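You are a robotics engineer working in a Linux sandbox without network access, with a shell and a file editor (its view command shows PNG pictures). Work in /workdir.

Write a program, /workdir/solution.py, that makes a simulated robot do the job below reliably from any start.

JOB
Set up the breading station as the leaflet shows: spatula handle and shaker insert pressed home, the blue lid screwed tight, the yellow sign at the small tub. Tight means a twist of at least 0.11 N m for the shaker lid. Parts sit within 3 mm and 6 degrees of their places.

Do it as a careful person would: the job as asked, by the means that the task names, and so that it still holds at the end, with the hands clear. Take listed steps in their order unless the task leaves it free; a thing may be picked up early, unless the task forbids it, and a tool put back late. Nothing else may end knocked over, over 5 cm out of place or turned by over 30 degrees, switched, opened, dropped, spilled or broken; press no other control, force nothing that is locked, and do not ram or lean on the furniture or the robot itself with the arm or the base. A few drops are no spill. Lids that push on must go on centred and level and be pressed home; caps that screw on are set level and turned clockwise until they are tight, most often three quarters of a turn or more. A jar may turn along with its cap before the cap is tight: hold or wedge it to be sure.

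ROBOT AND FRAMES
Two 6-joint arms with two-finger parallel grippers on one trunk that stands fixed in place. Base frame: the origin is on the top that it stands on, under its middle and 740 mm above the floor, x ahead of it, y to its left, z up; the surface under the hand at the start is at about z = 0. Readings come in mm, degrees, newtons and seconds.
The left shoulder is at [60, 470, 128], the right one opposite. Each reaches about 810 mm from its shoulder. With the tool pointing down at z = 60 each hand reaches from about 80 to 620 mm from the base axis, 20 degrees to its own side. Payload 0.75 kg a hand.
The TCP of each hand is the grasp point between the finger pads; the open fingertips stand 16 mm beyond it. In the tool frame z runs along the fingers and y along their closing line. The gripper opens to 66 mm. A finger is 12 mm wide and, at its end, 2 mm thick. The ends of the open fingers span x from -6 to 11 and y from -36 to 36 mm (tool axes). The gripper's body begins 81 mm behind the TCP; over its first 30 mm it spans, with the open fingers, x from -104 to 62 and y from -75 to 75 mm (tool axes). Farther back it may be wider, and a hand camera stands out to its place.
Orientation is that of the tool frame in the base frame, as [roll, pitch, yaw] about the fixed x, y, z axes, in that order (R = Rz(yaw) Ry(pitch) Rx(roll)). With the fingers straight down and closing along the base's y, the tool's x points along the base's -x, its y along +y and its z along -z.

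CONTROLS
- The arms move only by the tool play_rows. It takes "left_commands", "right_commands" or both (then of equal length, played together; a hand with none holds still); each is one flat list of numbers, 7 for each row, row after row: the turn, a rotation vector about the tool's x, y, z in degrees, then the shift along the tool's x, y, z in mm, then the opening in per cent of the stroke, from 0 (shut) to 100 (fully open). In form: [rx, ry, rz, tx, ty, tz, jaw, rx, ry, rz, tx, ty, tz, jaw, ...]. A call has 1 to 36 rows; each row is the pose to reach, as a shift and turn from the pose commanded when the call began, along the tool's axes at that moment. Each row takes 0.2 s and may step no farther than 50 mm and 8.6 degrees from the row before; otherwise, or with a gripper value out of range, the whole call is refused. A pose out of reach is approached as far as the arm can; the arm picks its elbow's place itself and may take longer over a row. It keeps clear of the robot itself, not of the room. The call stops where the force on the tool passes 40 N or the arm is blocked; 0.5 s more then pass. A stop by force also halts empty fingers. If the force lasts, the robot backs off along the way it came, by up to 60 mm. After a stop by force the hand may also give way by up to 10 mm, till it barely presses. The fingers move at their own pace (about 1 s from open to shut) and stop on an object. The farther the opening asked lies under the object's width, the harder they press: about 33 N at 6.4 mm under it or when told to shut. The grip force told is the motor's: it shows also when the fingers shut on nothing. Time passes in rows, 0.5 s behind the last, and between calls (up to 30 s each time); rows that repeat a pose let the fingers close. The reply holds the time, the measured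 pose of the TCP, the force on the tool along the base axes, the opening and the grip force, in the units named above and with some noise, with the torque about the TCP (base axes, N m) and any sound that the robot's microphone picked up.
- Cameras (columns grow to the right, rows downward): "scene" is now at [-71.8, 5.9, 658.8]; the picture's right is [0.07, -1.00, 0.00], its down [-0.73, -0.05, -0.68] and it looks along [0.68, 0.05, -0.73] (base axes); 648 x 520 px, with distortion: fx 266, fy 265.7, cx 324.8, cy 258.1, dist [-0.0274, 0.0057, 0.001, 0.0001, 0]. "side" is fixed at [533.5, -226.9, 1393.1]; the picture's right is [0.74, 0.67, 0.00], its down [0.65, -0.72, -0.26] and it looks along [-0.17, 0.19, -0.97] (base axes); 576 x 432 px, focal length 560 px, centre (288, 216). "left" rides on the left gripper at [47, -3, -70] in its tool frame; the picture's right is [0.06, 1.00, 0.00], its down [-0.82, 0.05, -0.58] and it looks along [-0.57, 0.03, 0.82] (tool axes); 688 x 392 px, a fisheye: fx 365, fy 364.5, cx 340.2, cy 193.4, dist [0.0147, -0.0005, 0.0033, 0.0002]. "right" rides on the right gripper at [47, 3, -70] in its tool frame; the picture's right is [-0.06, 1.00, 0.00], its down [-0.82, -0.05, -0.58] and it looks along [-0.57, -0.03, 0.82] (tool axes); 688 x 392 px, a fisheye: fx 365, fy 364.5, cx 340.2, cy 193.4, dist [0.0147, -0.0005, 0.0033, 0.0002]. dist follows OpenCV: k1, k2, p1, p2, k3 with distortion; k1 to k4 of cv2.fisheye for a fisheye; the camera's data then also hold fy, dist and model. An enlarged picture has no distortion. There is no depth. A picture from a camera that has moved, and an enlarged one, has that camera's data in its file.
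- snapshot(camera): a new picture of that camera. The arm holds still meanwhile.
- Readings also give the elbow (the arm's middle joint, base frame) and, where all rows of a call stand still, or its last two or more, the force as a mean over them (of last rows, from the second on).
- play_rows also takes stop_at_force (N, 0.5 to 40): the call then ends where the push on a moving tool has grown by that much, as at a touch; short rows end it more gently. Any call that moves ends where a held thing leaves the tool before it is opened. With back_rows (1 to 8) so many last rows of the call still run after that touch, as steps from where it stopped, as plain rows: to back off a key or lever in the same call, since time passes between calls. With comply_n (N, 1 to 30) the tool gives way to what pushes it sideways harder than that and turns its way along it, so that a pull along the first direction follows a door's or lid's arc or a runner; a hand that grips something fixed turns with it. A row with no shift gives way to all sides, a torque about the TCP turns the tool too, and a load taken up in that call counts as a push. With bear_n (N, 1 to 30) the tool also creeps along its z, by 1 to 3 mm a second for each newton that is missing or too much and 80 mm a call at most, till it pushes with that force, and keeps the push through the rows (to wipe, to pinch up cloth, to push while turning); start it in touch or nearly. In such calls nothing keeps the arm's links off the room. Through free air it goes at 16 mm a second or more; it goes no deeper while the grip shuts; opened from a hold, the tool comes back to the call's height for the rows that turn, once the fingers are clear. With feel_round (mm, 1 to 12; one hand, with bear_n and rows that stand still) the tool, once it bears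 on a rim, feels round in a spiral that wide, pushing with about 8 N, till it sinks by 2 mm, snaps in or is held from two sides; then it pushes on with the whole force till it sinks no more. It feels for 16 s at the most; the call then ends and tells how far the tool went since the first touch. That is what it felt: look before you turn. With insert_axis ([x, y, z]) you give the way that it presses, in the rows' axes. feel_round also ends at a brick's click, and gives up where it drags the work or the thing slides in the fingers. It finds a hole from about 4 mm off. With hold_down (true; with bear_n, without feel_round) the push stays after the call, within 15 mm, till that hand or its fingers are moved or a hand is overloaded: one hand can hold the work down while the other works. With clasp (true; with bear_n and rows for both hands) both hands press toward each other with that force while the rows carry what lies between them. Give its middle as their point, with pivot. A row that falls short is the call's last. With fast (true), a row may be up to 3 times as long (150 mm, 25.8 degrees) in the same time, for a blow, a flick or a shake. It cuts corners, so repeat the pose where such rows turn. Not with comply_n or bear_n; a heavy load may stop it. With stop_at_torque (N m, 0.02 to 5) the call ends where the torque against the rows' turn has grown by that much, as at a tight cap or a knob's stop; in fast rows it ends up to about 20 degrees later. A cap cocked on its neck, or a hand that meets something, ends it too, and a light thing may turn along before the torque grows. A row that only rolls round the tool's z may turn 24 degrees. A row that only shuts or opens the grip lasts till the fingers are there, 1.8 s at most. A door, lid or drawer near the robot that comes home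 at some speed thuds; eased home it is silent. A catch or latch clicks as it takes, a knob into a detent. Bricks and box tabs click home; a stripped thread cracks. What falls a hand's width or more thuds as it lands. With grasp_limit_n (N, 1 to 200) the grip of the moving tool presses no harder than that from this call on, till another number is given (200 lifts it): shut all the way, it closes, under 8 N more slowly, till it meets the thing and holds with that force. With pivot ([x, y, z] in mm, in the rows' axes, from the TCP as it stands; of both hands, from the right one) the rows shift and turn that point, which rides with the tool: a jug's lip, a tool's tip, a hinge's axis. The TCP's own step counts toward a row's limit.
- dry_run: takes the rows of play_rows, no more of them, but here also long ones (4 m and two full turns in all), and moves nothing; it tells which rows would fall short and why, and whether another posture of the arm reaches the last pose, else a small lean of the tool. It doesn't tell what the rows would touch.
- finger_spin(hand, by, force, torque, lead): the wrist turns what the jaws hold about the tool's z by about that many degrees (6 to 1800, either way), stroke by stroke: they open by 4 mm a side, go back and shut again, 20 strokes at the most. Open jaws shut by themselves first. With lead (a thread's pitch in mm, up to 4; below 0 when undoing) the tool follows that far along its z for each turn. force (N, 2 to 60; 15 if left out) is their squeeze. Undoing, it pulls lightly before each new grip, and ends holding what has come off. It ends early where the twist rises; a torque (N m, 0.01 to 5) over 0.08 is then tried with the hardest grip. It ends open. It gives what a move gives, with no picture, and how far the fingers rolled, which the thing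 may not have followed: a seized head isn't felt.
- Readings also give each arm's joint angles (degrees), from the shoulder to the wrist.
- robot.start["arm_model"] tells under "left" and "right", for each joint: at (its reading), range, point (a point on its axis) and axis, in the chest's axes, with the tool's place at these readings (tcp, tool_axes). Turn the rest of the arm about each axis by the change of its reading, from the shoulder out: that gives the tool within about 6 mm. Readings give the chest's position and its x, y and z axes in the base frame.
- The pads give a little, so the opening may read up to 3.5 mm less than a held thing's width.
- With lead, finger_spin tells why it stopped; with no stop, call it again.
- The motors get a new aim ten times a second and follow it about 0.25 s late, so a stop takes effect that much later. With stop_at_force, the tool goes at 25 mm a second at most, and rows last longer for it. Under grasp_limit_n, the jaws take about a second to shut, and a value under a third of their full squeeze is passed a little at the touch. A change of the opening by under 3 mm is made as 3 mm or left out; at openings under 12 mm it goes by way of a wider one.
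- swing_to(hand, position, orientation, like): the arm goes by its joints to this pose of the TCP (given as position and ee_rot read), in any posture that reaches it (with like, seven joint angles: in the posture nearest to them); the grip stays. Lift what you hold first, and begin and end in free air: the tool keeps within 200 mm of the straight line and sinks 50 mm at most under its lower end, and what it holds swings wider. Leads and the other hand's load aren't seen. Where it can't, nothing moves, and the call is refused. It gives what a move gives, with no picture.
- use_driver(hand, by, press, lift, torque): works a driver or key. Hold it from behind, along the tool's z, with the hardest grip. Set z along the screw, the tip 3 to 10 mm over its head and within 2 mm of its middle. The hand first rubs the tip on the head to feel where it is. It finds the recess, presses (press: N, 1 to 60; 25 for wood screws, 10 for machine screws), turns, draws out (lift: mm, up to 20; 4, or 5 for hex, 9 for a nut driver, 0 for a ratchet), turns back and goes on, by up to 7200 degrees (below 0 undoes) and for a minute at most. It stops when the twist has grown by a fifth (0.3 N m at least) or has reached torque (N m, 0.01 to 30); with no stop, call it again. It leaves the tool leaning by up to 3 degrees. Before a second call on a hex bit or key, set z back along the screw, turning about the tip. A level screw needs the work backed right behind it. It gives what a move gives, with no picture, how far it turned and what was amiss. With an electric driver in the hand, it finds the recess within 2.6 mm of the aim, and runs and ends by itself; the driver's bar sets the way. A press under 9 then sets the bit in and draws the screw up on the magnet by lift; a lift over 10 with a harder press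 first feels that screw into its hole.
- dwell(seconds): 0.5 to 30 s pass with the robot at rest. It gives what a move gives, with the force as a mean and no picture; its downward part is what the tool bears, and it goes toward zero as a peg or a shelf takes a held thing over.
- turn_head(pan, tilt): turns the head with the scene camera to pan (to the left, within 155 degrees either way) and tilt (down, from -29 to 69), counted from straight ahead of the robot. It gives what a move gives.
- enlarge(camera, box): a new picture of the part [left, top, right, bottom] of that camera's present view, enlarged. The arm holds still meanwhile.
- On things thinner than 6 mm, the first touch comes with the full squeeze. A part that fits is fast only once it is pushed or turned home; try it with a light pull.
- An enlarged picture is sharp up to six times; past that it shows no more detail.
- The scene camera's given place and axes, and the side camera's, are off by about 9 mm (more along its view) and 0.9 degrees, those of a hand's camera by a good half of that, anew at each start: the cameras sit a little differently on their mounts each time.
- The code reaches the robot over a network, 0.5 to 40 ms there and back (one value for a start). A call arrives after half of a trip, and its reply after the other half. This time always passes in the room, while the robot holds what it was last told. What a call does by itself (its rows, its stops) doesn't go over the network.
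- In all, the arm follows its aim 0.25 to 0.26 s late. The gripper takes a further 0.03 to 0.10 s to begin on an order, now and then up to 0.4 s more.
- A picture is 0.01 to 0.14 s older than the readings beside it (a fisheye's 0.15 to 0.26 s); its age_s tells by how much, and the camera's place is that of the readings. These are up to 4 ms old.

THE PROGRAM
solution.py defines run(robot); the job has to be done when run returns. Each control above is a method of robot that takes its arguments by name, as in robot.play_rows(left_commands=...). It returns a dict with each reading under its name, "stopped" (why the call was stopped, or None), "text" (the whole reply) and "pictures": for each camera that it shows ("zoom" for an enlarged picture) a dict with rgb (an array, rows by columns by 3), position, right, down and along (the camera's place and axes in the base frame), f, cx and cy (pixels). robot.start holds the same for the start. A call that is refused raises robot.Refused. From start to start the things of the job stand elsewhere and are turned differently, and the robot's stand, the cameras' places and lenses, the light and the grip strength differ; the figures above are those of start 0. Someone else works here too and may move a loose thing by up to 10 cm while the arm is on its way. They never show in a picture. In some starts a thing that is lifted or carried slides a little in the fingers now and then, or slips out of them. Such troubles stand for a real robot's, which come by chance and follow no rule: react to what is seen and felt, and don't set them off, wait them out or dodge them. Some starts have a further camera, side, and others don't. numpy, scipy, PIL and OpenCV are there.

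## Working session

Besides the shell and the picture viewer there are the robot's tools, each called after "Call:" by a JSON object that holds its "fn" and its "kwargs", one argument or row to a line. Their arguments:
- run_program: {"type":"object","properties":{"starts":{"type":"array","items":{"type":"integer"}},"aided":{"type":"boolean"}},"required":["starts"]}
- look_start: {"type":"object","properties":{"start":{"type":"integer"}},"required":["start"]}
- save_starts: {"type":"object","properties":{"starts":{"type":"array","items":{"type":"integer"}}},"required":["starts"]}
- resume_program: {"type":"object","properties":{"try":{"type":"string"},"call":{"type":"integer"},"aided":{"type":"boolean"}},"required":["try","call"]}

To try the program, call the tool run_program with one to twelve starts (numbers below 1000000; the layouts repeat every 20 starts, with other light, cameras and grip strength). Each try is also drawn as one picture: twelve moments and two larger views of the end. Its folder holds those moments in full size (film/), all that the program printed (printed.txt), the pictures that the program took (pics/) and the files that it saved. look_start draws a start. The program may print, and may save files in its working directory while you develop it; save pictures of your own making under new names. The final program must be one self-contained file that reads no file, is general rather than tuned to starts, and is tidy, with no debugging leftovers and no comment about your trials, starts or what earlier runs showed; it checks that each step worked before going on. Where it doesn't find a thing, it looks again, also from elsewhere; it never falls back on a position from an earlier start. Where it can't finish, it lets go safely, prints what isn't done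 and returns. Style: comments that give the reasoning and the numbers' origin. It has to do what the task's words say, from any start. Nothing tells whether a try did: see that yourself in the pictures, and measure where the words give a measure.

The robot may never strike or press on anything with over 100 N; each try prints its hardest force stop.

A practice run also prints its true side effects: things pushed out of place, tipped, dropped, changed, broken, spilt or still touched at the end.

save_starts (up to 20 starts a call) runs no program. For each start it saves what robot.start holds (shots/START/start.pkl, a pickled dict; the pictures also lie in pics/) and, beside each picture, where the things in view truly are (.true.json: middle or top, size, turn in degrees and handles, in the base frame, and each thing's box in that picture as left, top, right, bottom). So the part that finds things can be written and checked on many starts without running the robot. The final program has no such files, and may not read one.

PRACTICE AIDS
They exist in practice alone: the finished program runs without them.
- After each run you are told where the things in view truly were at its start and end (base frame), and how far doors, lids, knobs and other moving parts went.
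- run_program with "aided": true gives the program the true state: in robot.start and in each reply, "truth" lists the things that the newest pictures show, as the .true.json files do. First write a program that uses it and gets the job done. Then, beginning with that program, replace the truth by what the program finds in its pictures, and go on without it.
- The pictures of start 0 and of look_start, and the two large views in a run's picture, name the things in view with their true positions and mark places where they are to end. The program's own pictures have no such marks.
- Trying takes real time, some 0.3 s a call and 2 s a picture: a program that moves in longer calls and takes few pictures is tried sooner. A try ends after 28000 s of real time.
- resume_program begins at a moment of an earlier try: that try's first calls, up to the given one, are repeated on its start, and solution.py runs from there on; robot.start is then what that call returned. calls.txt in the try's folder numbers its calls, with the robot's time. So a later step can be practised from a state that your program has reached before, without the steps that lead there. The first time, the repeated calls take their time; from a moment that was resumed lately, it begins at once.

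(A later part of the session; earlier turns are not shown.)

```bash
cd /workdir && ls runs | tail -12; grep -E "TROUBLE|NOTE" runs/030_start7109/log.txt | cut -c1-220 | head -40; echo; grep -E "TROUBLE|NOTE" runs/030_start7112/log.txt | cut -c1-220 | head -40
```

```text
029_start7014
029_start7017
029_start7018
029_start7019
030_start7100
030_start7103
030_start7105
030_start7109
030_start7112
030_start7113
030_start7117
030_start7118
 199.7  48.4 NOTE drop spatula handle 0.47 at [ 451 -250  103]
 202.0  48.5 TROUBLE the spatula handle slipped out of the fingers
 224.9  63.7 NOTE found spatula handle q 1.09 at [ 448 -217   31] tilt 82 
 409.4  96.5 NOTE drop insert 0.24 at [ 237 -281   59]
 412.0  96.5 TROUBLE the insert slipped out of the fingers
 433.4 109.0 NOTE found insert q 1.08 at [ 226 -296    9] tilt 0 
 525.8 126.7 NOTE drop lid 0.40 at [ 309 -296   85]
 528.5 126.7 TROUBLE the lid slipped out of the fingers
 550.0 138.4 NOTE found lid q 1.22 at [ 296 -311   16] tilt 1 
 841.5 178.6 NOTE drop large tub 0.59 at [317 118 138]
 843.8 178.7 TROUBLE the large tub slipped out of the fingers
 867.1 196.5 NOTE found large tub q 0.87 at [336 178  51] tilt 29 
 910.5 211.7 NOTE found orange sign q 0.91 at [343 240  24] tilt 19 
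 997.6 230.6 NOTE drop sifter 0.50 at [ 376 -228   93]
1000.1 230.6 TROUBLE the sifter slipped out of the fingers
1020.8 247.9 NOTE found sifter q 1.08 at [ 401 -262   40] tilt 6 
1046.2 251.0 TROUBLE the sifter is not where it was
1068.6 264.3 NOTE found sifter q 1.04 at [ 362 -308   35] tilt 0 
1161.6 278.3 TROUBLE the yellow sign has slid in the fingers
1193.2 283.6 TROUBLE the yellow sign has slid in the fingers
1221.8 288.3 TROUBLE the yellow sign has slid in the fingers
1276.5 302.0 NOTE found yellow sign q 1.11 at [150  42  21] tilt 1 

  89.7  30.3 NOTE drop spatula head 0.45 at [ 338 -225  113]
  92.2  30.3 TROUBLE the spatula head slipped out of the fingers
 114.9  43.9 NOTE found spatula head q 1.03 at [ 388 -224   17] tilt 74 
 257.1  85.7 NOTE found shaker q 0.96 at [ 291 -198   50] tilt 1 
 304.4  91.6 NOTE drop spatula handle 0.73 at [344 -91  80]
 306.7  91.6 TROUBLE the spatula handle slipped out of the fingers
 340.5 107.0 NOTE found spatula handle q 1.11 at [445 -64  15] tilt 82 
 375.5 112.1 TROUBLE the fingers did not get the spatula handle
 412.1 118.9 TROUBLE the fingers did not get the spatula handle
 447.2 125.9 TROUBLE the fingers did not get the spatula handle
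 484.2 132.9 TROUBLE the fingers did not get the spatula handle
 743.6 180.8 NOTE drop lid 0.24 at [ 341 -279   62]
 746.4 180.9 TROUBLE the lid slipped out of the fingers
 766.6 195.6 NOTE found lid q 1.24 at [ 330 -294   16] tilt 1 
1065.3 257.3 NOTE drop large tub 0.88 at [281 131 104]
1067.7 257.3 TROUBLE the large tub slipped out of the fingers
1098.6 270.5 NOTE found large tub q 0.85 at [226 153  39] tilt 16 
1187.6 287.2 NOTE drop sifter 0.82 at [347 -36  99]
1190.1 287.3 TROUBLE the sifter slipped out of the fingers
1221.5 299.6 NOTE found sifter q 1.05 at [344 -95  42] tilt 11 
1364.7 323.5 NOTE drop orange sign 0.60 at [230 218  69]
1367.7 323.5 TROUBLE the orange sign slipped out of the fingers
1388.1 333.5 NOTE found orange sign q 1.03 at [214 263   3] tilt 90 
1421.8 340.1 TROUBLE the left hand met something
```

Call:
{"fn": "run_program", "kwargs": {
  "starts": [8000,8003,8005,8007,8009,8010,8012,8013,8015,8017,8018,8019]
}}

```text
start 8000: the program ran to its end; ended at 846 s after 619 calls; force stops 0; side effects: none; picture: runs/031_start8000/film.png
truly, at the start (base frame, mm): breading board middle [373.0, 67.0, 27.0], turned -90.0 degrees; small breading tub middle [270.0, 415.0, 26.0], turned -77.0 degrees; mayo sign middle [287.0, 296.0, 25.0], turned -77.0 degrees; large breading tub middle [433.0, 443.0, 29.0], turned -77.0 degrees; crumbs sign middle [365.0, 314.0, 25.0], turned -77.0 degrees; crumb sifter middle [439.0, -215.0, 33.0], turned -76.0 degrees; spatula head middle [364.0, -344.0, 42.0], turned -76.0 degrees; herb shaker middle [317.0, -225.0, 50.0], turned -76.0 degrees; spatula handle middle [484.0, -322.0, 89.0], turned -76.0 degrees; shaker insert middle [238.0, -251.0, 10.0], turned -76.0 degrees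; shaker lid middle [269.0, -346.0, 17.0], turned -76.0 degrees; utensil tray middle [368.0, -279.0, 22.0], turned -76.0 degrees; breading station leaflet middle [623.0, 67.0, 133.0], turned -90.0 degrees; tub tray middle [367.0, 392.0, 7.0], turned -77.0 degrees
truly, at the end (base frame, mm): breading board middle [373.0, 68.0, 27.0], turned -90.0 degrees; small breading tub middle [355.0, 150.0, 34.0], turned -90.0 degrees; mayo sign middle [270.0, 150.0, 33.0], turned -90.0 degrees; large breading tub middle [354.0, -5.0, 37.0], turned -90.0 degrees; crumbs sign middle [271.0, -6.0, 33.0], turned -90.0 degrees; crumb sifter middle [355.0, -6.0, 45.0], turned -90.0 degrees; spatula head middle [456.0, 153.0, 50.0], turned -90.0 degrees; herb shaker middle [457.0, -7.0, 58.0], turned -90.0 degrees; spatula handle middle [456.0, 153.0, 152.0], turned -91.0 degrees; shaker insert middle [457.0, -7.0, 101.0], turned 90.0 degrees; shaker lid middle [457.0, -7.0, 97.0], turned -104.0 degrees; tub tray middle [367.0, 392.0, 7.0], turned -77.0 degrees
The station is set up.

start 8003: the program ran to its end; ended at 912 s after 641 calls; force stops 0; side effects: none; picture: runs/031_start8003/film.png
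truly, at the start (base frame, mm): breading board middle [323.0, 117.0, 27.0], turned -90.0 degrees; small breading tub middle [250.0, 534.0, 26.0], turned -95.0 degrees; mayo sign middle [230.0, 415.0, 25.0], turned -95.0 degrees; large breading tub middle [414.0, 510.0, 29.0], turned -95.0 degrees; crumbs sign middle [310.0, 409.0, 25.0], turned -95.0 degrees; crumb sifter middle [392.0, -149.0, 33.0], turned -81.0 degrees; spatula head middle [305.0, -271.0, 42.0], turned -81.0 degrees; herb shaker middle [270.0, -148.0, 50.0], turned -81.0 degrees; spatula handle middle [427.0, -259.0, 89.0], turned -81.0 degrees; shaker insert middle [189.0, -166.0, 10.0], turned -81.0 degrees; shaker lid middle [211.0, -264.0, 17.0], turned -81.0 degrees; utensil tray middle [315.0, -207.0, 22.0], turned -81.0 degrees; breading station leaflet middle [573.0, 117.0, 133.0], turned -90.0 degrees; tub tray middle [336.0, 482.0, 7.0], turned -95.0 degrees
truly, at the end (base frame, mm): breading board middle [323.0, 117.0, 27.0], turned -90.0 degrees; small breading tub middle [305.0, 199.0, 34.0], turned -90.0 degrees; mayo sign middle [221.0, 199.0, 33.0], turned -90.0 degrees; large breading tub middle [305.0, 42.0, 37.0], turned -90.0 degrees; crumbs sign middle [220.0, 44.0, 33.0], turned -90.0 degrees; crumb sifter middle [304.0, 43.0, 45.0], turned -90.0 degrees; spatula head middle [406.0, 202.0, 50.0], turned -90.0 degrees; herb shaker middle [406.0, 44.0, 58.0], turned -90.0 degrees; spatula handle middle [406.0, 202.0, 152.0], turned -89.0 degrees; shaker insert middle [406.0, 44.0, 101.0], turned -169.0 degrees; shaker lid middle [406.0, 44.0, 97.0], turned 46.0 degrees; tub tray middle [336.0, 482.0, 7.0], turned -95.0 degrees
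the fingers did not get the small tub
The station is set up.

start 8005: the program ran to its end; ended at 958 s after 699 calls; force stops 0; side effects: none; picture: runs/031_start8005/film.png
truly, at the start (base frame, mm): breading board middle [373.0, 67.0, 27.0], turned -90.0 degrees; small breading tub middle [284.0, 448.0, 26.0], turned -82.0 degrees; mayo sign middle [290.0, 328.0, 25.0], turned -82.0 degrees; large breading tub middle [448.0, 461.0, 29.0], turned -82.0 degrees; crumbs sign middle [369.0, 339.0, 25.0], turned -82.0 degrees; crumb sifter middle [441.0, -196.0, 33.0], turned -83.0 degrees; spatula head middle [350.0, -316.0, 42.0], turned -83.0 degrees; herb shaker middle [319.0, -192.0, 50.0], turned -83.0 degrees; spatula handle middle [473.0, -308.0, 89.0], turned -83.0 degrees; shaker insert middle [237.0, -207.0, 10.0], turned -83.0 degrees; shaker lid middle [256.0, -306.0, 17.0], turned -83.0 degrees; utensil tray middle [362.0, -251.0, 22.0], turned -83.0 degrees; breading station leaflet middle [623.0, 67.0, 133.0], turned -90.0 degrees; tub tray middle [379.0, 416.0, 7.0], turned -82.0 degrees
truly, at the end (base frame, mm): breading board middle [373.0, 67.0, 27.0], turned -90.0 degrees; small breading tub middle [354.0, 150.0, 34.0], turned -90.0 degrees; mayo sign middle [271.0, 150.0, 33.0], turned -90.0 degrees; large breading tub middle [354.0, -7.0, 37.0], turned -90.0 degrees; crumbs sign middle [271.0, -7.0, 33.0], turned -90.0 degrees; crumb sifter middle [353.0, -8.0, 45.0], turned -90.0 degrees; spatula head middle [456.0, 152.0, 50.0], turned -91.0 degrees; herb shaker middle [456.0, -8.0, 58.0], turned -90.0 degrees; spatula handle middle [456.0, 152.0, 152.0], turned -89.0 degrees; shaker insert middle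 [456.0, -8.0, 101.0], turned 149.0 degrees; shaker lid middle [456.0, -8.0, 97.0], turned -14.0 degrees; tub tray middle [379.0, 417.0, 7.0], turned -82.0 degrees
the shaker is not where it was
The station is set up.

start 8007: the program ran to its end; ended at 825 s after 592 calls; force stops 0; side effects: none; picture: runs/031_start8007/film.png
truly, at the start (base frame, mm): breading board middle [373.0, 67.0, 27.0], turned -90.0 degrees; small breading tub middle [283.0, 436.0, 26.0], turned -67.0 degrees; mayo sign middle [320.0, 321.0, 25.0], turned -67.0 degrees; large breading tub middle [439.0, 490.0, 29.0], turned -67.0 degrees; crumbs sign middle [394.0, 352.0, 25.0], turned -67.0 degrees; crumb sifter middle [443.0, -213.0, 33.0], turned -82.0 degrees; spatula head middle [353.0, -332.0, 42.0], turned -82.0 degrees; herb shaker middle [321.0, -209.0, 50.0], turned -82.0 degrees; spatula handle middle [475.0, -324.0, 89.0], turned -82.0 degrees; shaker insert middle [239.0, -224.0, 10.0], turned -82.0 degrees; shaker lid middle [258.0, -323.0, 17.0], turned -82.0 degrees; utensil tray middle [364.0, -268.0, 22.0], turned -82.0 degrees; breading station leaflet middle [630.0, 76.0, 133.0], turned -89.0 degrees; tub tray middle [383.0, 429.0, 7.0], turned -67.0 degrees
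truly, at the end (base frame, mm): breading board middle [373.0, 67.0, 27.0], turned -90.0 degrees; small breading tub middle [354.0, 149.0, 34.0], turned -91.0 degrees; mayo sign middle [271.0, 150.0, 33.0], turned -91.0 degrees; large breading tub middle [354.0, -6.0, 37.0], turned -90.0 degrees; crumbs sign middle [271.0, -8.0, 33.0], turned -89.0 degrees; crumb sifter middle [354.0, -6.0, 45.0], turned -90.0 degrees; spatula head middle [456.0, 152.0, 50.0], turned -90.0 degrees; herb shaker middle [456.0, -8.0, 58.0], turned -90.0 degrees; spatula handle middle [456.0, 152.0, 152.0], turned -88.0 degrees; shaker insert middle [456.0, -8.0, 101.0], turned -167.0 degrees; shaker lid middle [456.0, -8.0, 97.0], turned -29.0 degrees; tub tray middle [383.0, 430.0, 7.0], turned -68.0 degrees
The station is set up.

start 8009: the program ran to its end; ended at 934 s after 701 calls; force stops 0; side effects: none; picture: runs/031_start8009/film.png
truly, at the start (base frame, mm): breading board middle [373.0, -33.0, 27.0], turned -90.0 degrees; small breading tub middle [242.0, 334.0, 26.0], turned -75.0 degrees; mayo sign middle [264.0, 216.0, 25.0], turned -75.0 degrees; large breading tub middle [404.0, 369.0, 29.0], turned -75.0 degrees; crumbs sign middle [341.0, 237.0, 25.0], turned -75.0 degrees; crumb sifter middle [432.0, -290.0, 33.0], turned -83.0 degrees; spatula head middle [340.0, -409.0, 42.0], turned -83.0 degrees; herb shaker middle [310.0, -284.0, 50.0], turned -83.0 degrees; spatula handle middle [462.0, -402.0, 89.0], turned -83.0 degrees; shaker insert middle [228.0, -299.0, 10.0], turned -83.0 degrees; shaker lid middle [246.0, -398.0, 17.0], turned -83.0 degrees; utensil tray middle [353.0, -345.0, 22.0], turned -83.0 degrees; tub tray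 middle [341.0, 315.0, 7.0], turned -75.0 degrees
truly, at the end (base frame, mm): breading board middle [373.0, -33.0, 27.0], turned -90.0 degrees; small breading tub middle [354.0, 48.0, 34.0], turned -90.0 degrees; mayo sign middle [271.0, 49.0, 33.0], turned -90.0 degrees; large breading tub middle [355.0, -107.0, 37.0], turned -90.0 degrees; crumbs sign middle [272.0, -107.0, 33.0], turned -90.0 degrees; crumb sifter middle [355.0, -108.0, 45.0], turned -90.0 degrees; spatula head middle [456.0, 52.0, 50.0], turned -89.0 degrees; herb shaker middle [456.0, -107.0, 58.0], turned -89.0 degrees; spatula handle middle [456.0, 52.0, 152.0], turned -90.0 degrees; shaker insert middle [456.0, -107.0, 101.0], turned 104.0 degrees; shaker lid middle [456.0, -107.0, 97.0], turned -87.0 degrees; utensil tray middle [353.0, -345.0, 22.0], turned -83.0 degrees; tub tray middle [341.0, 315.0, 7.0], turned -75.0 degrees
the yellow sign has slid in the fingers
The station is set up.

start 8010: the program ran to its end; ended at 932 s after 649 calls; force stops 0; side effects: none; picture: runs/031_start8010/film.png
truly, at the start (base frame, mm): breading board middle [373.0, 117.0, 27.0], turned -90.0 degrees; small breading tub middle [281.0, 503.0, 26.0], turned -80.0 degrees; mayo sign middle [292.0, 383.0, 25.0], turned -80.0 degrees; large breading tub middle [445.0, 522.0, 29.0], turned -80.0 degrees; crumbs sign middle [371.0, 397.0, 25.0], turned -80.0 degrees; crumb sifter middle [431.0, -181.0, 33.0], turned -85.0 degrees; spatula head middle [336.0, -297.0, 42.0], turned -85.0 degrees; herb shaker middle [310.0, -172.0, 50.0], turned -85.0 degrees; spatula handle middle [459.0, -294.0, 89.0], turned -85.0 degrees; shaker insert middle [228.0, -184.0,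 10.0], turned -85.0 degrees; shaker lid middle [243.0, -283.0, 17.0], turned -85.0 degrees; utensil tray middle [351.0, -233.0, 22.0], turned -85.0 degrees; breading station leaflet middle [623.0, 117.0, 133.0], turned -90.0 degrees; tub tray middle [378.0, 474.0, 7.0], turned -80.0 degrees
truly, at the end (base frame, mm): breading board middle [373.0, 117.0, 27.0], turned -90.0 degrees; small breading tub middle [354.0, 200.0, 34.0], turned -91.0 degrees; mayo sign middle [271.0, 200.0, 33.0], turned -90.0 degrees; large breading tub middle [354.0, 42.0, 37.0], turned -90.0 degrees; crumbs sign middle [272.0, 43.0, 33.0], turned -90.0 degrees; crumb sifter middle [354.0, 43.0, 45.0], turned -90.0 degrees; spatula head middle [456.0, 202.0, 50.0], turned -90.0 degrees; herb shaker middle [456.0, 44.0, 58.0], turned -90.0 degrees; spatula handle middle [456.0, 202.0, 152.0], turned -89.0 degrees; shaker insert middle [456.0, 44.0, 101.0], turned -168.0 degrees; shaker lid middle [456.0, 44.0, 97.0], turned -61.0 degrees; tub tray middle [378.0, 474.0, 7.0], turned -80.0 degrees
the large tub slipped out of the fingers
The station is set up.

start 8012: the program ran to its end; ended at 860 s after 629 calls; force stops 0; side effects: none; picture: runs/031_start8012/film.png
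truly, at the start (base frame, mm): breading board middle [373.0, 117.0, 27.0], turned -90.0 degrees; small breading tub middle [250.0, 494.0, 26.0], turned -78.0 degrees; mayo sign middle [265.0, 375.0, 25.0], turned -78.0 degrees; large breading tub middle [414.0, 518.0, 29.0], turned -78.0 degrees; crumbs sign middle [343.0, 391.0, 25.0], turned -78.0 degrees; crumb sifter middle [438.0, -160.0, 33.0], turned -71.0 degrees; spatula head middle [374.0, -296.0, 42.0], turned -71.0 degrees; herb shaker middle [318.0, -181.0, 50.0], turned -71.0 degrees; spatula handle middle [492.0, -263.0, 89.0], turned -71.0 degrees; shaker insert middle [241.0, -213.0, 10.0], turned -71.0 degrees; shaker lid middle [280.0, -305.0, 17.0], turned -71.0 degrees; utensil tray middle [372.0, -231.0, 22.0], turned -71.0 degrees; breading station leaflet middle [623.0, 117.0, 133.0], turned -90.0 degrees; tub tray middle [348.0, 468.0, 7.0], turned -78.0 degrees
truly, at the end (base frame, mm): breading board middle [373.0, 117.0, 27.0], turned -90.0 degrees; small breading tub middle [354.0, 199.0, 34.0], turned -90.0 degrees; mayo sign middle [272.0, 199.0, 33.0], turned -90.0 degrees; large breading tub middle [355.0, 43.0, 37.0], turned -90.0 degrees; crumbs sign middle [270.0, 44.0, 33.0], turned -90.0 degrees; crumb sifter middle [354.0, 43.0, 45.0], turned -90.0 degrees; spatula head middle [456.0, 202.0, 50.0], turned -90.0 degrees; herb shaker middle [456.0, 43.0, 58.0], turned -91.0 degrees; spatula handle middle [456.0, 202.0, 152.0], turned -89.0 degrees; shaker insert middle [456.0, 43.0, 101.0], turned 132.0 degrees; shaker lid middle [456.0, 43.0, 97.0], turned -77.0 degrees; tub tray middle [348.0, 468.0, 7.0], turned -78.0 degrees
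The station is set up.

start 8013: the program ran to its end; ended at 1000 s after 700 calls; force stops 0; side effects: none; picture: runs/031_start8013/film.png
truly, at the start (base frame, mm): breading board middle [373.0, 17.0, 27.0], turned -90.0 degrees; small breading tub middle [249.0, 368.0, 26.0], turned -77.0 degrees; mayo sign middle [265.0, 249.0, 25.0], turned -77.0 degrees; large breading tub middle [412.0, 394.0, 29.0], turned -77.0 degrees; crumbs sign middle [343.0, 266.0, 25.0], turned -77.0 degrees; crumb sifter middle [446.0, -232.0, 33.0], turned -78.0 degrees; spatula head middle [365.0, -358.0, 42.0], turned -78.0 degrees; herb shaker middle [324.0, -237.0, 50.0], turned -78.0 degrees; spatula handle middle [487.0, -340.0, 89.0], turned -78.0 degrees; shaker insert middle [244.0, -259.0, 10.0], turned -78.0 degrees; shaker lid middle [271.0, -356.0, 17.0], turned -78.0 degrees; breading station leaflet middle [623.0, 17.0, 133.0], turned -90.0 degrees; utensil tray middle [372.0, -293.0, 22.0], turned -78.0 degrees; tub tray middle [347.0, 344.0, 7.0], turned -77.0 degrees
truly, at the end (base frame, mm): breading board middle [373.0, 17.0, 27.0], turned -90.0 degrees; small breading tub middle [355.0, 99.0, 34.0], turned -90.0 degrees; mayo sign middle [272.0, 99.0, 33.0], turned -90.0 degrees; large breading tub middle [354.0, -57.0, 37.0], turned -90.0 degrees; crumbs sign middle [271.0, -57.0, 33.0], turned -90.0 degrees; crumb sifter middle [353.0, -57.0, 45.0], turned -90.0 degrees; spatula head middle [456.0, 102.0, 50.0], turned -90.0 degrees; herb shaker middle [456.0, -57.0, 58.0], turned -90.0 degrees; spatula handle middle [456.0, 102.0, 152.0], turned -90.0 degrees; shaker insert middle [456.0, -57.0, 101.0], turned -135.0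 degrees; shaker lid middle [456.0, -57.0, 97.0], turned -108.0 degrees; tub tray middle [347.0, 344.0, 7.0], turned -77.0 degrees
the large tub slipped out of the fingers
The station is set up.

start 8015: the program ran to its end; ended at 839 s after 603 calls; force stops 0; side effects: none; picture: runs/031_start8015/film.png
truly, at the start (base frame, mm): breading board middle [373.0, 17.0, 27.0], turned -90.0 degrees; small breading tub middle [266.0, 373.0, 26.0], turned -66.0 degrees; mayo sign middle [306.0, 259.0, 25.0], turned -66.0 degrees; large breading tub middle [421.0, 431.0, 29.0], turned -66.0 degrees; crumbs sign middle [379.0, 292.0, 25.0], turned -66.0 degrees; crumb sifter middle [433.0, -271.0, 33.0], turned -75.0 degrees; spatula head middle [360.0, -402.0, 42.0], turned -75.0 degrees; herb shaker middle [312.0, -283.0, 50.0], turned -75.0 degrees; spatula handle middle [480.0, -378.0, 89.0], turned -75.0 degrees; shaker insert middle [233.0, -310.0, 10.0], turned -75.0 degrees; shaker lid middle [265.0, -405.0, 17.0], turned -75.0 degrees; utensil tray middle [363.0, -337.0, 22.0], turned -75.0 degrees; breading station leaflet middle [619.0, 48.0, 133.0], turned -88.0 degrees; tub tray middle [367.0, 369.0, 7.0], turned -66.0 degrees
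truly, at the end (base frame, mm): breading board middle [374.0, 18.0, 27.0], turned -90.0 degrees; small breading tub middle [356.0, 100.0, 34.0], turned -90.0 degrees; mayo sign middle [272.0, 101.0, 33.0], turned -90.0 degrees; large breading tub middle [356.0, -56.0, 37.0], turned -90.0 degrees; crumbs sign middle [273.0, -56.0, 33.0], turned -89.0 degrees; crumb sifter middle [356.0, -56.0, 45.0], turned -90.0 degrees; spatula head middle [458.0, 103.0, 50.0], turned -90.0 degrees; herb shaker middle [458.0, -56.0, 58.0], turned -90.0 degrees; spatula handle middle [458.0, 103.0, 152.0], turned -90.0 degrees; shaker insert middle [458.0, -56.0, 101.0], turned 104.0 degrees; shaker lid middle [458.0, -56.0, 97.0], turned -120.0 degrees; tub tray middle [366.0, 369.0, 7.0], turned -66.0 degrees; utensil tray middle [364.0, -337.0, 22.0], turned -75.0 degrees
The station is set up.

start 8017: the program ran to its end; ended at 963 s after 671 calls; force stops 0; side effects: none; picture: runs/031_start8017/film.png
truly, at the start (base frame, mm): breading board middle [336.0, 67.0, 27.0], turned -179.0 degrees; small breading tub middle [286.0, 468.0, 26.0], turned -87.0 degrees; mayo sign middle [283.0, 347.0, 25.0], turned -87.0 degrees; large breading tub middle [451.0, 467.0, 29.0], turned -87.0 degrees; crumbs sign middle [363.0, 352.0, 25.0], turned -87.0 degrees; crumb sifter middle [434.0, -173.0, 33.0], turned -76.0 degrees; spatula head middle [357.0, -302.0, 42.0], turned -76.0 degrees; herb shaker middle [312.0, -182.0, 50.0], turned -76.0 degrees; spatula handle middle [477.0, -281.0, 89.0], turned -76.0 degrees; shaker insert middle [233.0, -206.0, 10.0], turned -76.0 degrees; shaker lid middle [262.0, -302.0, 17.0], turned -76.0 degrees;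 utensil tray middle [362.0, -237.0, 22.0], turned -76.0 degrees; breading station leaflet middle [623.0, 67.0, 133.0], turned -90.0 degrees; tub tray middle [378.0, 428.0, 7.0], turned -87.0 degrees
truly, at the end (base frame, mm): breading board middle [338.0, 69.0, 27.0], turned -178.0 degrees; small breading tub middle [420.0, 91.0, 34.0], turned -179.0 degrees; mayo sign middle [417.0, 173.0, 33.0], turned -179.0 degrees; large breading tub middle [264.0, 85.0, 37.0], turned -178.0 degrees; crumbs sign middle [261.0, 169.0, 33.0], turned -179.0 degrees; crumb sifter middle [264.0, 84.0, 45.0], turned -88.0 degrees; spatula head middle [425.0, -11.0, 50.0], turned -178.0 degrees; herb shaker middle [266.0, -16.0, 58.0], turned -179.0 degrees; spatula handle middle [425.0, -11.0, 152.0], turned -178.0 degrees; shaker insert middle [266.0, -16.0, 101.0], turned -89.0 degrees; shaker lid middle [266.0, -16.0, 97.0], turned -88.0 degrees; tub tray middle [378.0, 428.0, 7.0], turned -87.0 degrees
the small tub did not go in
The station is set up.

start 8018: the program ran to its end; ended at 916 s after 670 calls; force stops 0; side effects: none; picture: runs/031_start8018/film.png
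truly, at the start (base frame, mm): breading board middle [373.0, 117.0, 27.0], turned -90.0 degrees; small breading tub middle [247.0, 488.0, 26.0], turned -78.0 degrees; mayo sign middle [262.0, 368.0, 25.0], turned -78.0 degrees; large breading tub middle [411.0, 512.0, 29.0], turned -78.0 degrees; crumbs sign middle [340.0, 385.0, 25.0], turned -78.0 degrees; crumb sifter middle [439.0, -138.0, 33.0], turned -79.0 degrees; spatula head middle [357.0, -263.0, 42.0], turned -79.0 degrees; herb shaker middle [318.0, -142.0, 50.0], turned -79.0 degrees; spatula handle middle [478.0, -248.0, 89.0], turned -79.0 degrees; shaker insert middle [237.0, -162.0, 10.0], turned -79.0 degrees; shaker lid middle [262.0, -259.0, 17.0], turned -79.0 degrees; utensil tray middle [365.0, -199.0, 22.0], turned -79.0 degrees; breading station leaflet middle [624.0, 105.0, 133.0], turned -90.0 degrees; tub tray middle [344.0, 462.0, 7.0], turned -78.0 degrees
truly, at the end (base frame, mm): breading board middle [373.0, 117.0, 27.0], turned -90.0 degrees; small breading tub middle [354.0, 199.0, 34.0], turned -89.0 degrees; mayo sign middle [271.0, 198.0, 33.0], turned -90.0 degrees; large breading tub middle [355.0, 43.0, 37.0], turned -90.0 degrees; crumbs sign middle [271.0, 44.0, 33.0], turned -90.0 degrees; crumb sifter middle [354.0, 44.0, 45.0], turned -90.0 degrees; spatula head middle [456.0, 202.0, 50.0], turned -91.0 degrees; herb shaker middle [456.0, 44.0, 58.0], turned -90.0 degrees; spatula handle middle [456.0, 202.0, 152.0], turned -89.0 degrees; shaker insert middle [456.0, 44.0, 101.0], turned 13.0 degrees; shaker lid middle [456.0, 44.0, 97.0], turned -76.0 degrees; tub tray middle [344.0, 463.0, 7.0], turned -78.0 degrees
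The station is set up.

start 8019: the program ran to its end; ended at 882 s after 627 calls; force stops 0; side effects: none; picture: runs/031_start8019/film.png
truly, at the start (base frame, mm): breading board middle [373.0, 117.0, 27.0], turned -90.0 degrees; small breading tub middle [264.0, 508.0, 26.0], turned -82.0 degrees; mayo sign middle [270.0, 388.0, 25.0], turned -82.0 degrees; large breading tub middle [429.0, 520.0, 29.0], turned -82.0 degrees; crumbs sign middle [349.0, 399.0, 25.0], turned -82.0 degrees; crumb sifter middle [435.0, -158.0, 33.0], turned -81.0 degrees; spatula head middle [347.0, -279.0, 42.0], turned -81.0 degrees; herb shaker middle [313.0, -156.0, 50.0], turned -81.0 degrees; spatula handle middle [469.0, -269.0, 89.0], turned -81.0 degrees; shaker insert middle [232.0, -173.0, 10.0], turned -81.0 degrees; shaker lid middle [253.0, -271.0, 17.0], turned -81.0 degrees; utensil tray middle [358.0, -215.0, 22.0], turned -81.0 degrees; breading station leaflet middle [623.0, 117.0, 133.0], turned -90.0 degrees; tub tray middle [359.0, 476.0, 7.0], turned -82.0 degrees
truly, at the end (base frame, mm): breading board middle [373.0, 117.0, 27.0], turned -90.0 degrees; small breading tub middle [354.0, 199.0, 34.0], turned -90.0 degrees; mayo sign middle [272.0, 199.0, 33.0], turned -90.0 degrees; large breading tub middle [355.0, 43.0, 37.0], turned -90.0 degrees; crumbs sign middle [271.0, 43.0, 33.0], turned -90.0 degrees; crumb sifter middle [355.0, 44.0, 45.0], turned -90.0 degrees; spatula head middle [456.0, 202.0, 50.0], turned -90.0 degrees; herb shaker middle [456.0, 43.0, 58.0], turned -91.0 degrees; spatula handle middle [456.0, 202.0, 152.0], turned -89.0 degrees; shaker insert middle [456.0, 43.0, 101.0], turned 13.0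 degrees; shaker lid middle [456.0, 43.0, 97.0], turned -2.0 degrees; tub tray middle [359.0, 476.0, 7.0], turned -82.0 degrees
the shaker is not where it was
The station is set up.
```

```bash
cd /workdir && cmp solution.py dev/final_031.py && echo same
```

```text
same
```

View /workdir/runs/031_start8017/film.png

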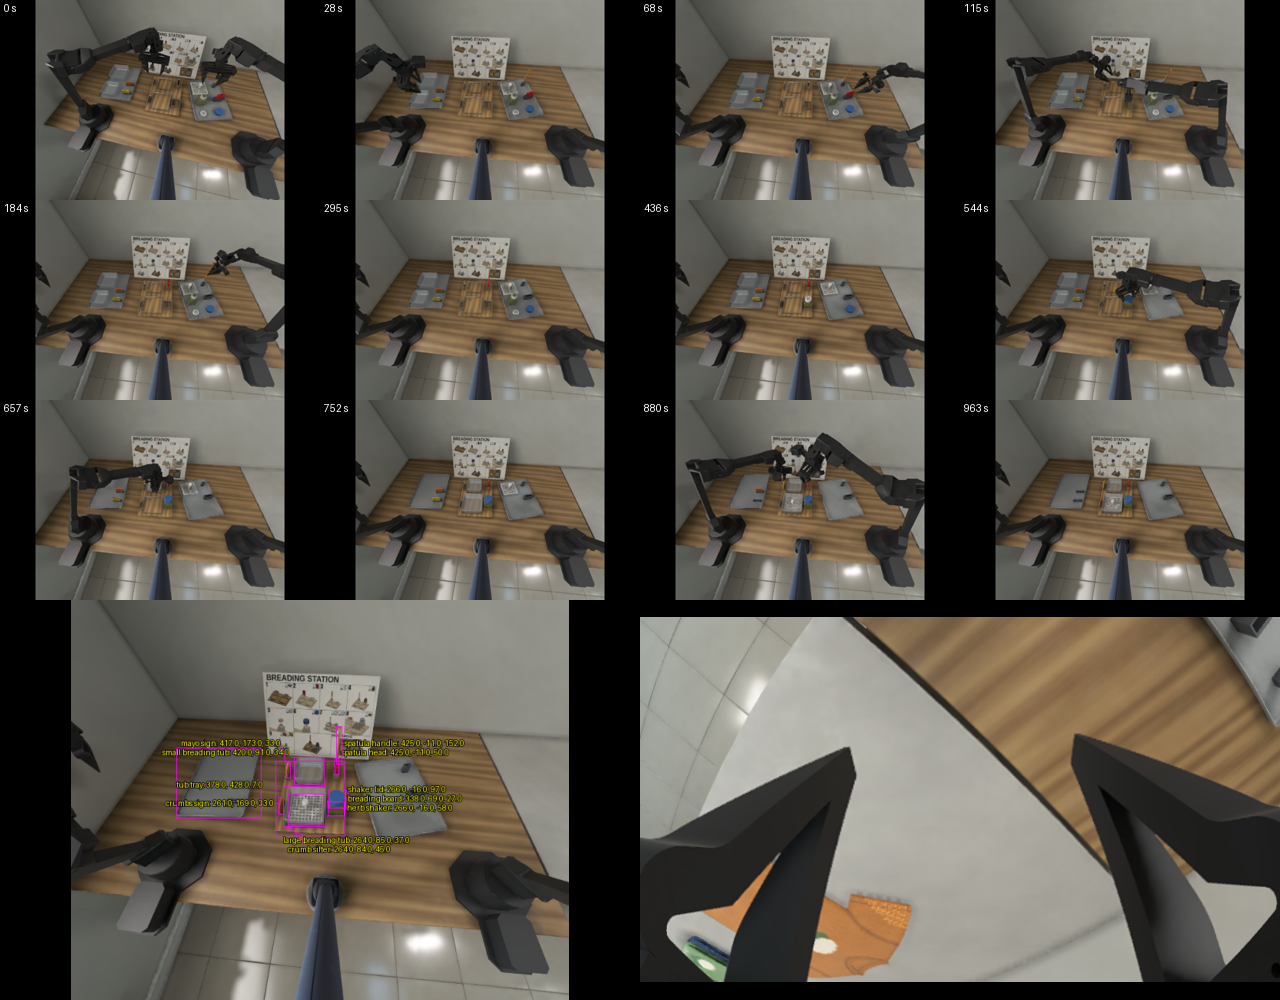

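```bash
cd /workdir && wc -l src/*.py && cat src/c_models.py
```

```text
   158 src/a_geom.py
   111 src/b_shapes.py
   179 src/c_models.py
   300 src/d_vision.py
   125 src/e_belief.py
   185 src/f_arm.py
   253 src/g_sight.py
   149 src/gh_hunt.py
   435 src/h_plan.py
   276 src/i_scout.py
   570 src/j_job.py
  2741 total


# ---------------------------------------------------------------------------------------------
# The things of the job. All sizes were measured from close-up pictures of them. Each thing's origin
# is the middle of its foot, and its x runs along its longer side.
# ---------------------------------------------------------------------------------------------

BOARD_TOP, TRAY_FLOOR, SIFTER_PLATE = 12.0, 4.0, 8.6
# Middle (x, y), outer size, top and wall of each holder on the board and each stand on the trays.
HOLDERS = {
    "spatula head": (-85.2, 84.0, 58.0, 20.9, 54.0, 4.5),
    "shaker": (74.3, 83.8, 59.9, 59.9, 35.6, 4.5),
    "small tub": (-82.1, -18.3, 107.2, 107.2, 19.3, 4.4),
    "large tub": (74.3, -18.4, 132.2, 132.2, 19.3, 4.4),
    "yellow sign": (-82.1, -101.7, 58.8, 13.6, 23.8, 3.9),
    "orange sign": (74.2, -101.7, 58.8, 13.6, 23.8, 3.9),
}
STANDS = {
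    "utensil tray": [(62.1, -21.2, 58.1, 19.0, 40.0, 4.0), (70.3, 100.0, 24.0, 16.0, 43.5, 4.0)],
    "tub tray": [(75.0, -100.2, 60.2, 14.6, 14.0, 4.0), (75.0, -20.0, 60.2, 14.6, 14.0, 4.0)],
}


class Thing:
    """period is the turn about z after which it looks the same, 0 for a round thing. Where its outline is the same
    upside down, patterns tell which way up it is: dark points in print, a hole or a hollow, as many light ones
    beside them, and the face's normal."""

    def __init__(self, shape, blocks, period, patterns=()):
        self.shape, self.blocks, self.period, self.patterns = shape, np.array(blocks), period, patterns
        corners = self.blocks.reshape(-1, 3)
        self.low, self.high = corners.min(0), corners.max(0)
        self.middle = (self.low + self.high) / 2
        self.corners = block(*(self.high - self.low)[:2], self.low[2], self.high[2], *self.middle[:2])

    def upside_down(self, place):
        return place @ pose(Z * self.high[2], X * 180)


def add_holder(shape, holder, foot, wall_trust, top_trust, throat_trust):
    x, y, width, depth, top, wall = holder
    chamfer = 2.2
    rings = [rect(width - 2 * inset, depth - 2 * inset, z, x, y)
             for inset, z in ((0, foot), (0, top), (wall - chamfer, top), (wall, top - chamfer), (wall, foot))]
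    shape.skin(rings, [wall_trust, top_trust, (throat_trust[0], 0.2 * throat_trust[1]), throat_trust, UNSEEN],
               [wall_trust, UNSEEN, UNSEEN, UNSEEN])
    return walls(rings[0], rings[1], wall)


def make_board():
    # The board and its holders' walls are wood on wood; only the grey rims stand out well.
    shape, blocks = Shape().skin([rect(310, 230, 0), rect(310, 230, BOARD_TOP)]), [block(310, 230, 0, BOARD_TOP)]
    for holder in HOLDERS.values():
        blocks += add_holder(shape, holder, BOARD_TOP, (0.15, 0), SHARP, SHARP)
    return Thing(shape, blocks, 360)


def make_tray(stands):
    rings = [rect(241 - inset, 331 - inset, z, corner=12) for inset, z in ((4, 8.7), (0, 12.7), (4, 14.7))]
    shape = Shape().skin(rings, [UNSEEN, (0.5, 0.5), UNSEEN], solid=False)
    blocks = [block(241, 331, 0, TRAY_FLOOR)] + walls(rect(241, 331, 0), rect(241, 331, 14), 6)
    for stand in stands:
        blocks += add_holder(shape, stand, TRAY_FLOOR, OUTLINE, FAINT, UNSEEN)
    return Thing(shape, blocks, 360)


def make_leaflet():
    # A sheet that leans back by 30 degrees on its stand.
    sheet = np.array([[[210, y + 3, z], [-210, y + 3, z], [-210, y, z], [210, y, z]] for y, z in ((-98, 1), (55, 265))], float)
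    bulk = np.r_[rect(420, 193, 0), rect(420, 44, 265, y=75)]
    return Thing(Shape().skin(sheet, [OUTLINE, SHARP], [SHARP]), [bulk], 360)


def make_head():
    blade = [rect(39.6, 2.4, 0), rect(47.6, 5.9, 4.6), rect(47.6, 10.9, 18.5), rect(47.6, 10.9, 55)]
    shape = Shape().skin(blade, [OUTLINE] * 3 + [UNSEEN], [OUTLINE, FAINT, FAINT])
    top = np.array([[23.8, 5.45], [7.45, 5.45], [7.45, 6.0]])  # it is a little thicker round the socket
    top = np.r_[top, top[::-1] * [-1, 1]]
    shape.skin([np.c_[np.r_[top, -top], np.full(12, z)] for z in (55, 75)], [UNSEEN, FAINT], [OUTLINE])
    return Thing(shape.mark(rect(14.9, 6.4, 75), SHARP), [block(47.6, 10.9, 0, 75)], 180)


def make_bar(width, depth, height, patterns=()):
    shape = Shape().skin([rect(width, depth, z, corner=0.8) for z in (0, height)], [OUTLINE, FAINT], [OUTLINE])
    return Thing(shape, [block(width, depth, 0, height)], 180, patterns)


def make_sign():
    word, blank = (np.array([[x, 0, z] for x in range(-16, 17, 2) for z in heights]) for heights in ((27, 30), (21, 37)))
    return make_bar(50, 5, 42, [(word + 2.5 * side, blank + 2.5 * side, side) for side in (Y, -Y)])


def make_shaker():
    shape = Shape().skin([rect(side, side, z, corner=2) for side, z in ((49.5, 0), (49.5, 63), (40, 71.8))],
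                         [OUTLINE] * 3, [OUTLINE] * 2)
    neck = [(19.7, 71.8), (19.7, 81.5), (18.6, 82.6), (16, 82.6), (16, 89.4), (14.9, 90.5), (12.9, 90.5)]
    shape.skin([circle(*ring) for ring in neck], [OUTLINE, (1, 0.3), (1, 0.3), (0.5, 0.2), (1, 0.3), (1, 0.3), SHARP],
               [OUTLINE, OUTLINE, UNSEEN, OUTLINE, OUTLINE, UNSEEN])
    return Thing(shape, [block(49.5, 49.5, 0, 68), block(34, 34, 68, 90.5)], 90)


def make_insert():
    shape = Shape().skin([circle(19.5, 0), circle(19.5, 9.6), circle(18.7, 10.4)], [OUTLINE, (1, 0.2), (1, 0.5)], [OUTLINE, UNSEEN])
    shape.mark(circle(2.7, 10.4, sides=12), SHARP)
    return Thing(shape, [block(36, 36, 0, 10.4)], 0, [(circle(1, 10.4), circle(5.5, 10.4), Z)])


def make_lid():
    shape = Shape().skin([circle(24.6, 0), circle(24.6, 24)], [OUTLINE, FAINT], [OUTLINE])
    return Thing(shape, [block(46, 46, 0, 24)], 0, [(circle(14, 0), circle(22.3, 0), -Z)])


def make_sifter():
    top = SIFTER_PLATE
    shape = Shape().skin([rect(112.7, 112.7, 0), rect(112.7, 112.7, top)], [(0.5, 0), SHARP], [OUTLINE])
    knob = [(5.1, top), (5.1, 38.3), (7.9, 38.3), (11.2, 41.4), (11.2, 53.8), (7.9, 58)]
    shape.skin([circle(*ring, sides=24) for ring in knob], [UNSEEN] * 2 + [OUTLINE] * 4, [OUTLINE, UNSEEN] + [OUTLINE] * 3)
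    return Thing(shape.mark(rect(104, 104, top), (0.5, 0.5)), [block(112.7, 112.7, 0, top), block(22, 22, top, 58)], 90)


def make_tub(side, height):
    # The walls, 2.7 thick, draw in by 4.5 toward the foot.
    rings = [rect(side - 9, side - 9, 6, corner=12), rect(side, side, height, corner=12),
             rect(side - 5.4, side - 5.4, height, corner=9.3), rect(side - 24.7, side - 24.7, 2.5, corner=9.4)]
    shape = Shape(milky=True).skin(rings, [OUTLINE, FAINT, OUTLINE, (0.5, 0.5)], [OUTLINE, UNSEEN, UNSEEN])
    foot = side - 10
    return Thing(shape, [block(foot, foot, 0, 2.5)] + walls(rect(foot, foot, 0), rect(side, side, height), 2.7), 90)


THINGS = {
    "board": make_board(), "leaflet": make_leaflet(), **{name: make_tray(stands) for name, stands in STANDS.items()},
    "spatula head": make_head(), "spatula handle": make_bar(14, 6, 170),
    "shaker": make_shaker(), "insert": make_insert(), "lid": make_lid(), "sifter": make_sifter(),
    "small tub": make_tub(105, 44), "large tub": make_tub(130, 50),
    "yellow sign": make_sign(), "orange sign": make_sign(),
}
CARGO = {"utensil tray": ["sifter", "shaker", "lid", "insert", "spatula head", "spatula handle"],
         "tub tray": ["large tub", "small tub", "yellow sign", "orange sign"]}
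PARTS = list(itertools.chain(*CARGO.values()))
REVERSIBLE = "spatula handle"  # its ends are alike, and either snaps in
# Their colours in the pictures, as red against green and yellow against blue (see Picture).
TINTS = {
    "utensil tray": (0.02, 0.08), "tub tray": (0.0, 0.05), "leaflet": (0.03, 0.1), "spatula head": (1.2, 0.6),
    "spatula handle": (0.37, 0.77), "shaker": (0.0, 0.39), "insert": (0.03, 0.1), "lid": (-0.4, -0.55),
    "sifter": (0.03, 0.1), "yellow sign": (0.15, 0.92), "orange sign": (0.52, 0.84),
}


# ---------------------------------------------------------------------------------------------
# The gripper, in the tool's axes.
# ---------------------------------------------------------------------------------------------

STROKE, TIP = 66.0, 16.0
# Cross-sections of a finger as its camera shows them: z, least and most x, inner and outer face from the jaw's opening.
FINGER = [(-66, -23, 27, 2, 22), (-50, -21, 29, 2, 22), (-41, -19, 21, 1.7, 21), (-28, -15.1, 17.8, 3.1, 18.6), (TIP, -1.5, 8.9, -0.1, 0.3)]
# Rail, camera, motor bracket and wrist; together they fill the span that is given for the gripper's body.
BODY = np.array([block(60, 150, -115, -81), block(48, 56, -115, -58, x=48), block(104, 70, -140, -83, x=-52), block(80, 80, -235, -115)])


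def finger_rings(opening, side):
    return [rect(high - low, outer - inner, z, (high + low) / 2, side * (opening + inner + outer) / 2)
            for z, low, high, inner, outer in FINGER]


@functools.lru_cache(maxsize=8)
def finger_shape(opening):
    shape = Shape()
    for side in (1, -1):
        shape.skin(finger_rings(opening, side), [UNSEEN] * 4 + [OUTLINE], [UNSEEN] * 3 + [OUTLINE])
    return shape


@functools.cache
def finger_blocks(opening):
    out = []
    for side in (1, -1):
        rings = finger_rings(opening, side)
        out += [np.r_[rings[3], rings[4]], np.r_[rings[1], rings[3]], np.r_[rings[1] - 31 * Z, rings[1]]]
    return np.array(out)
```

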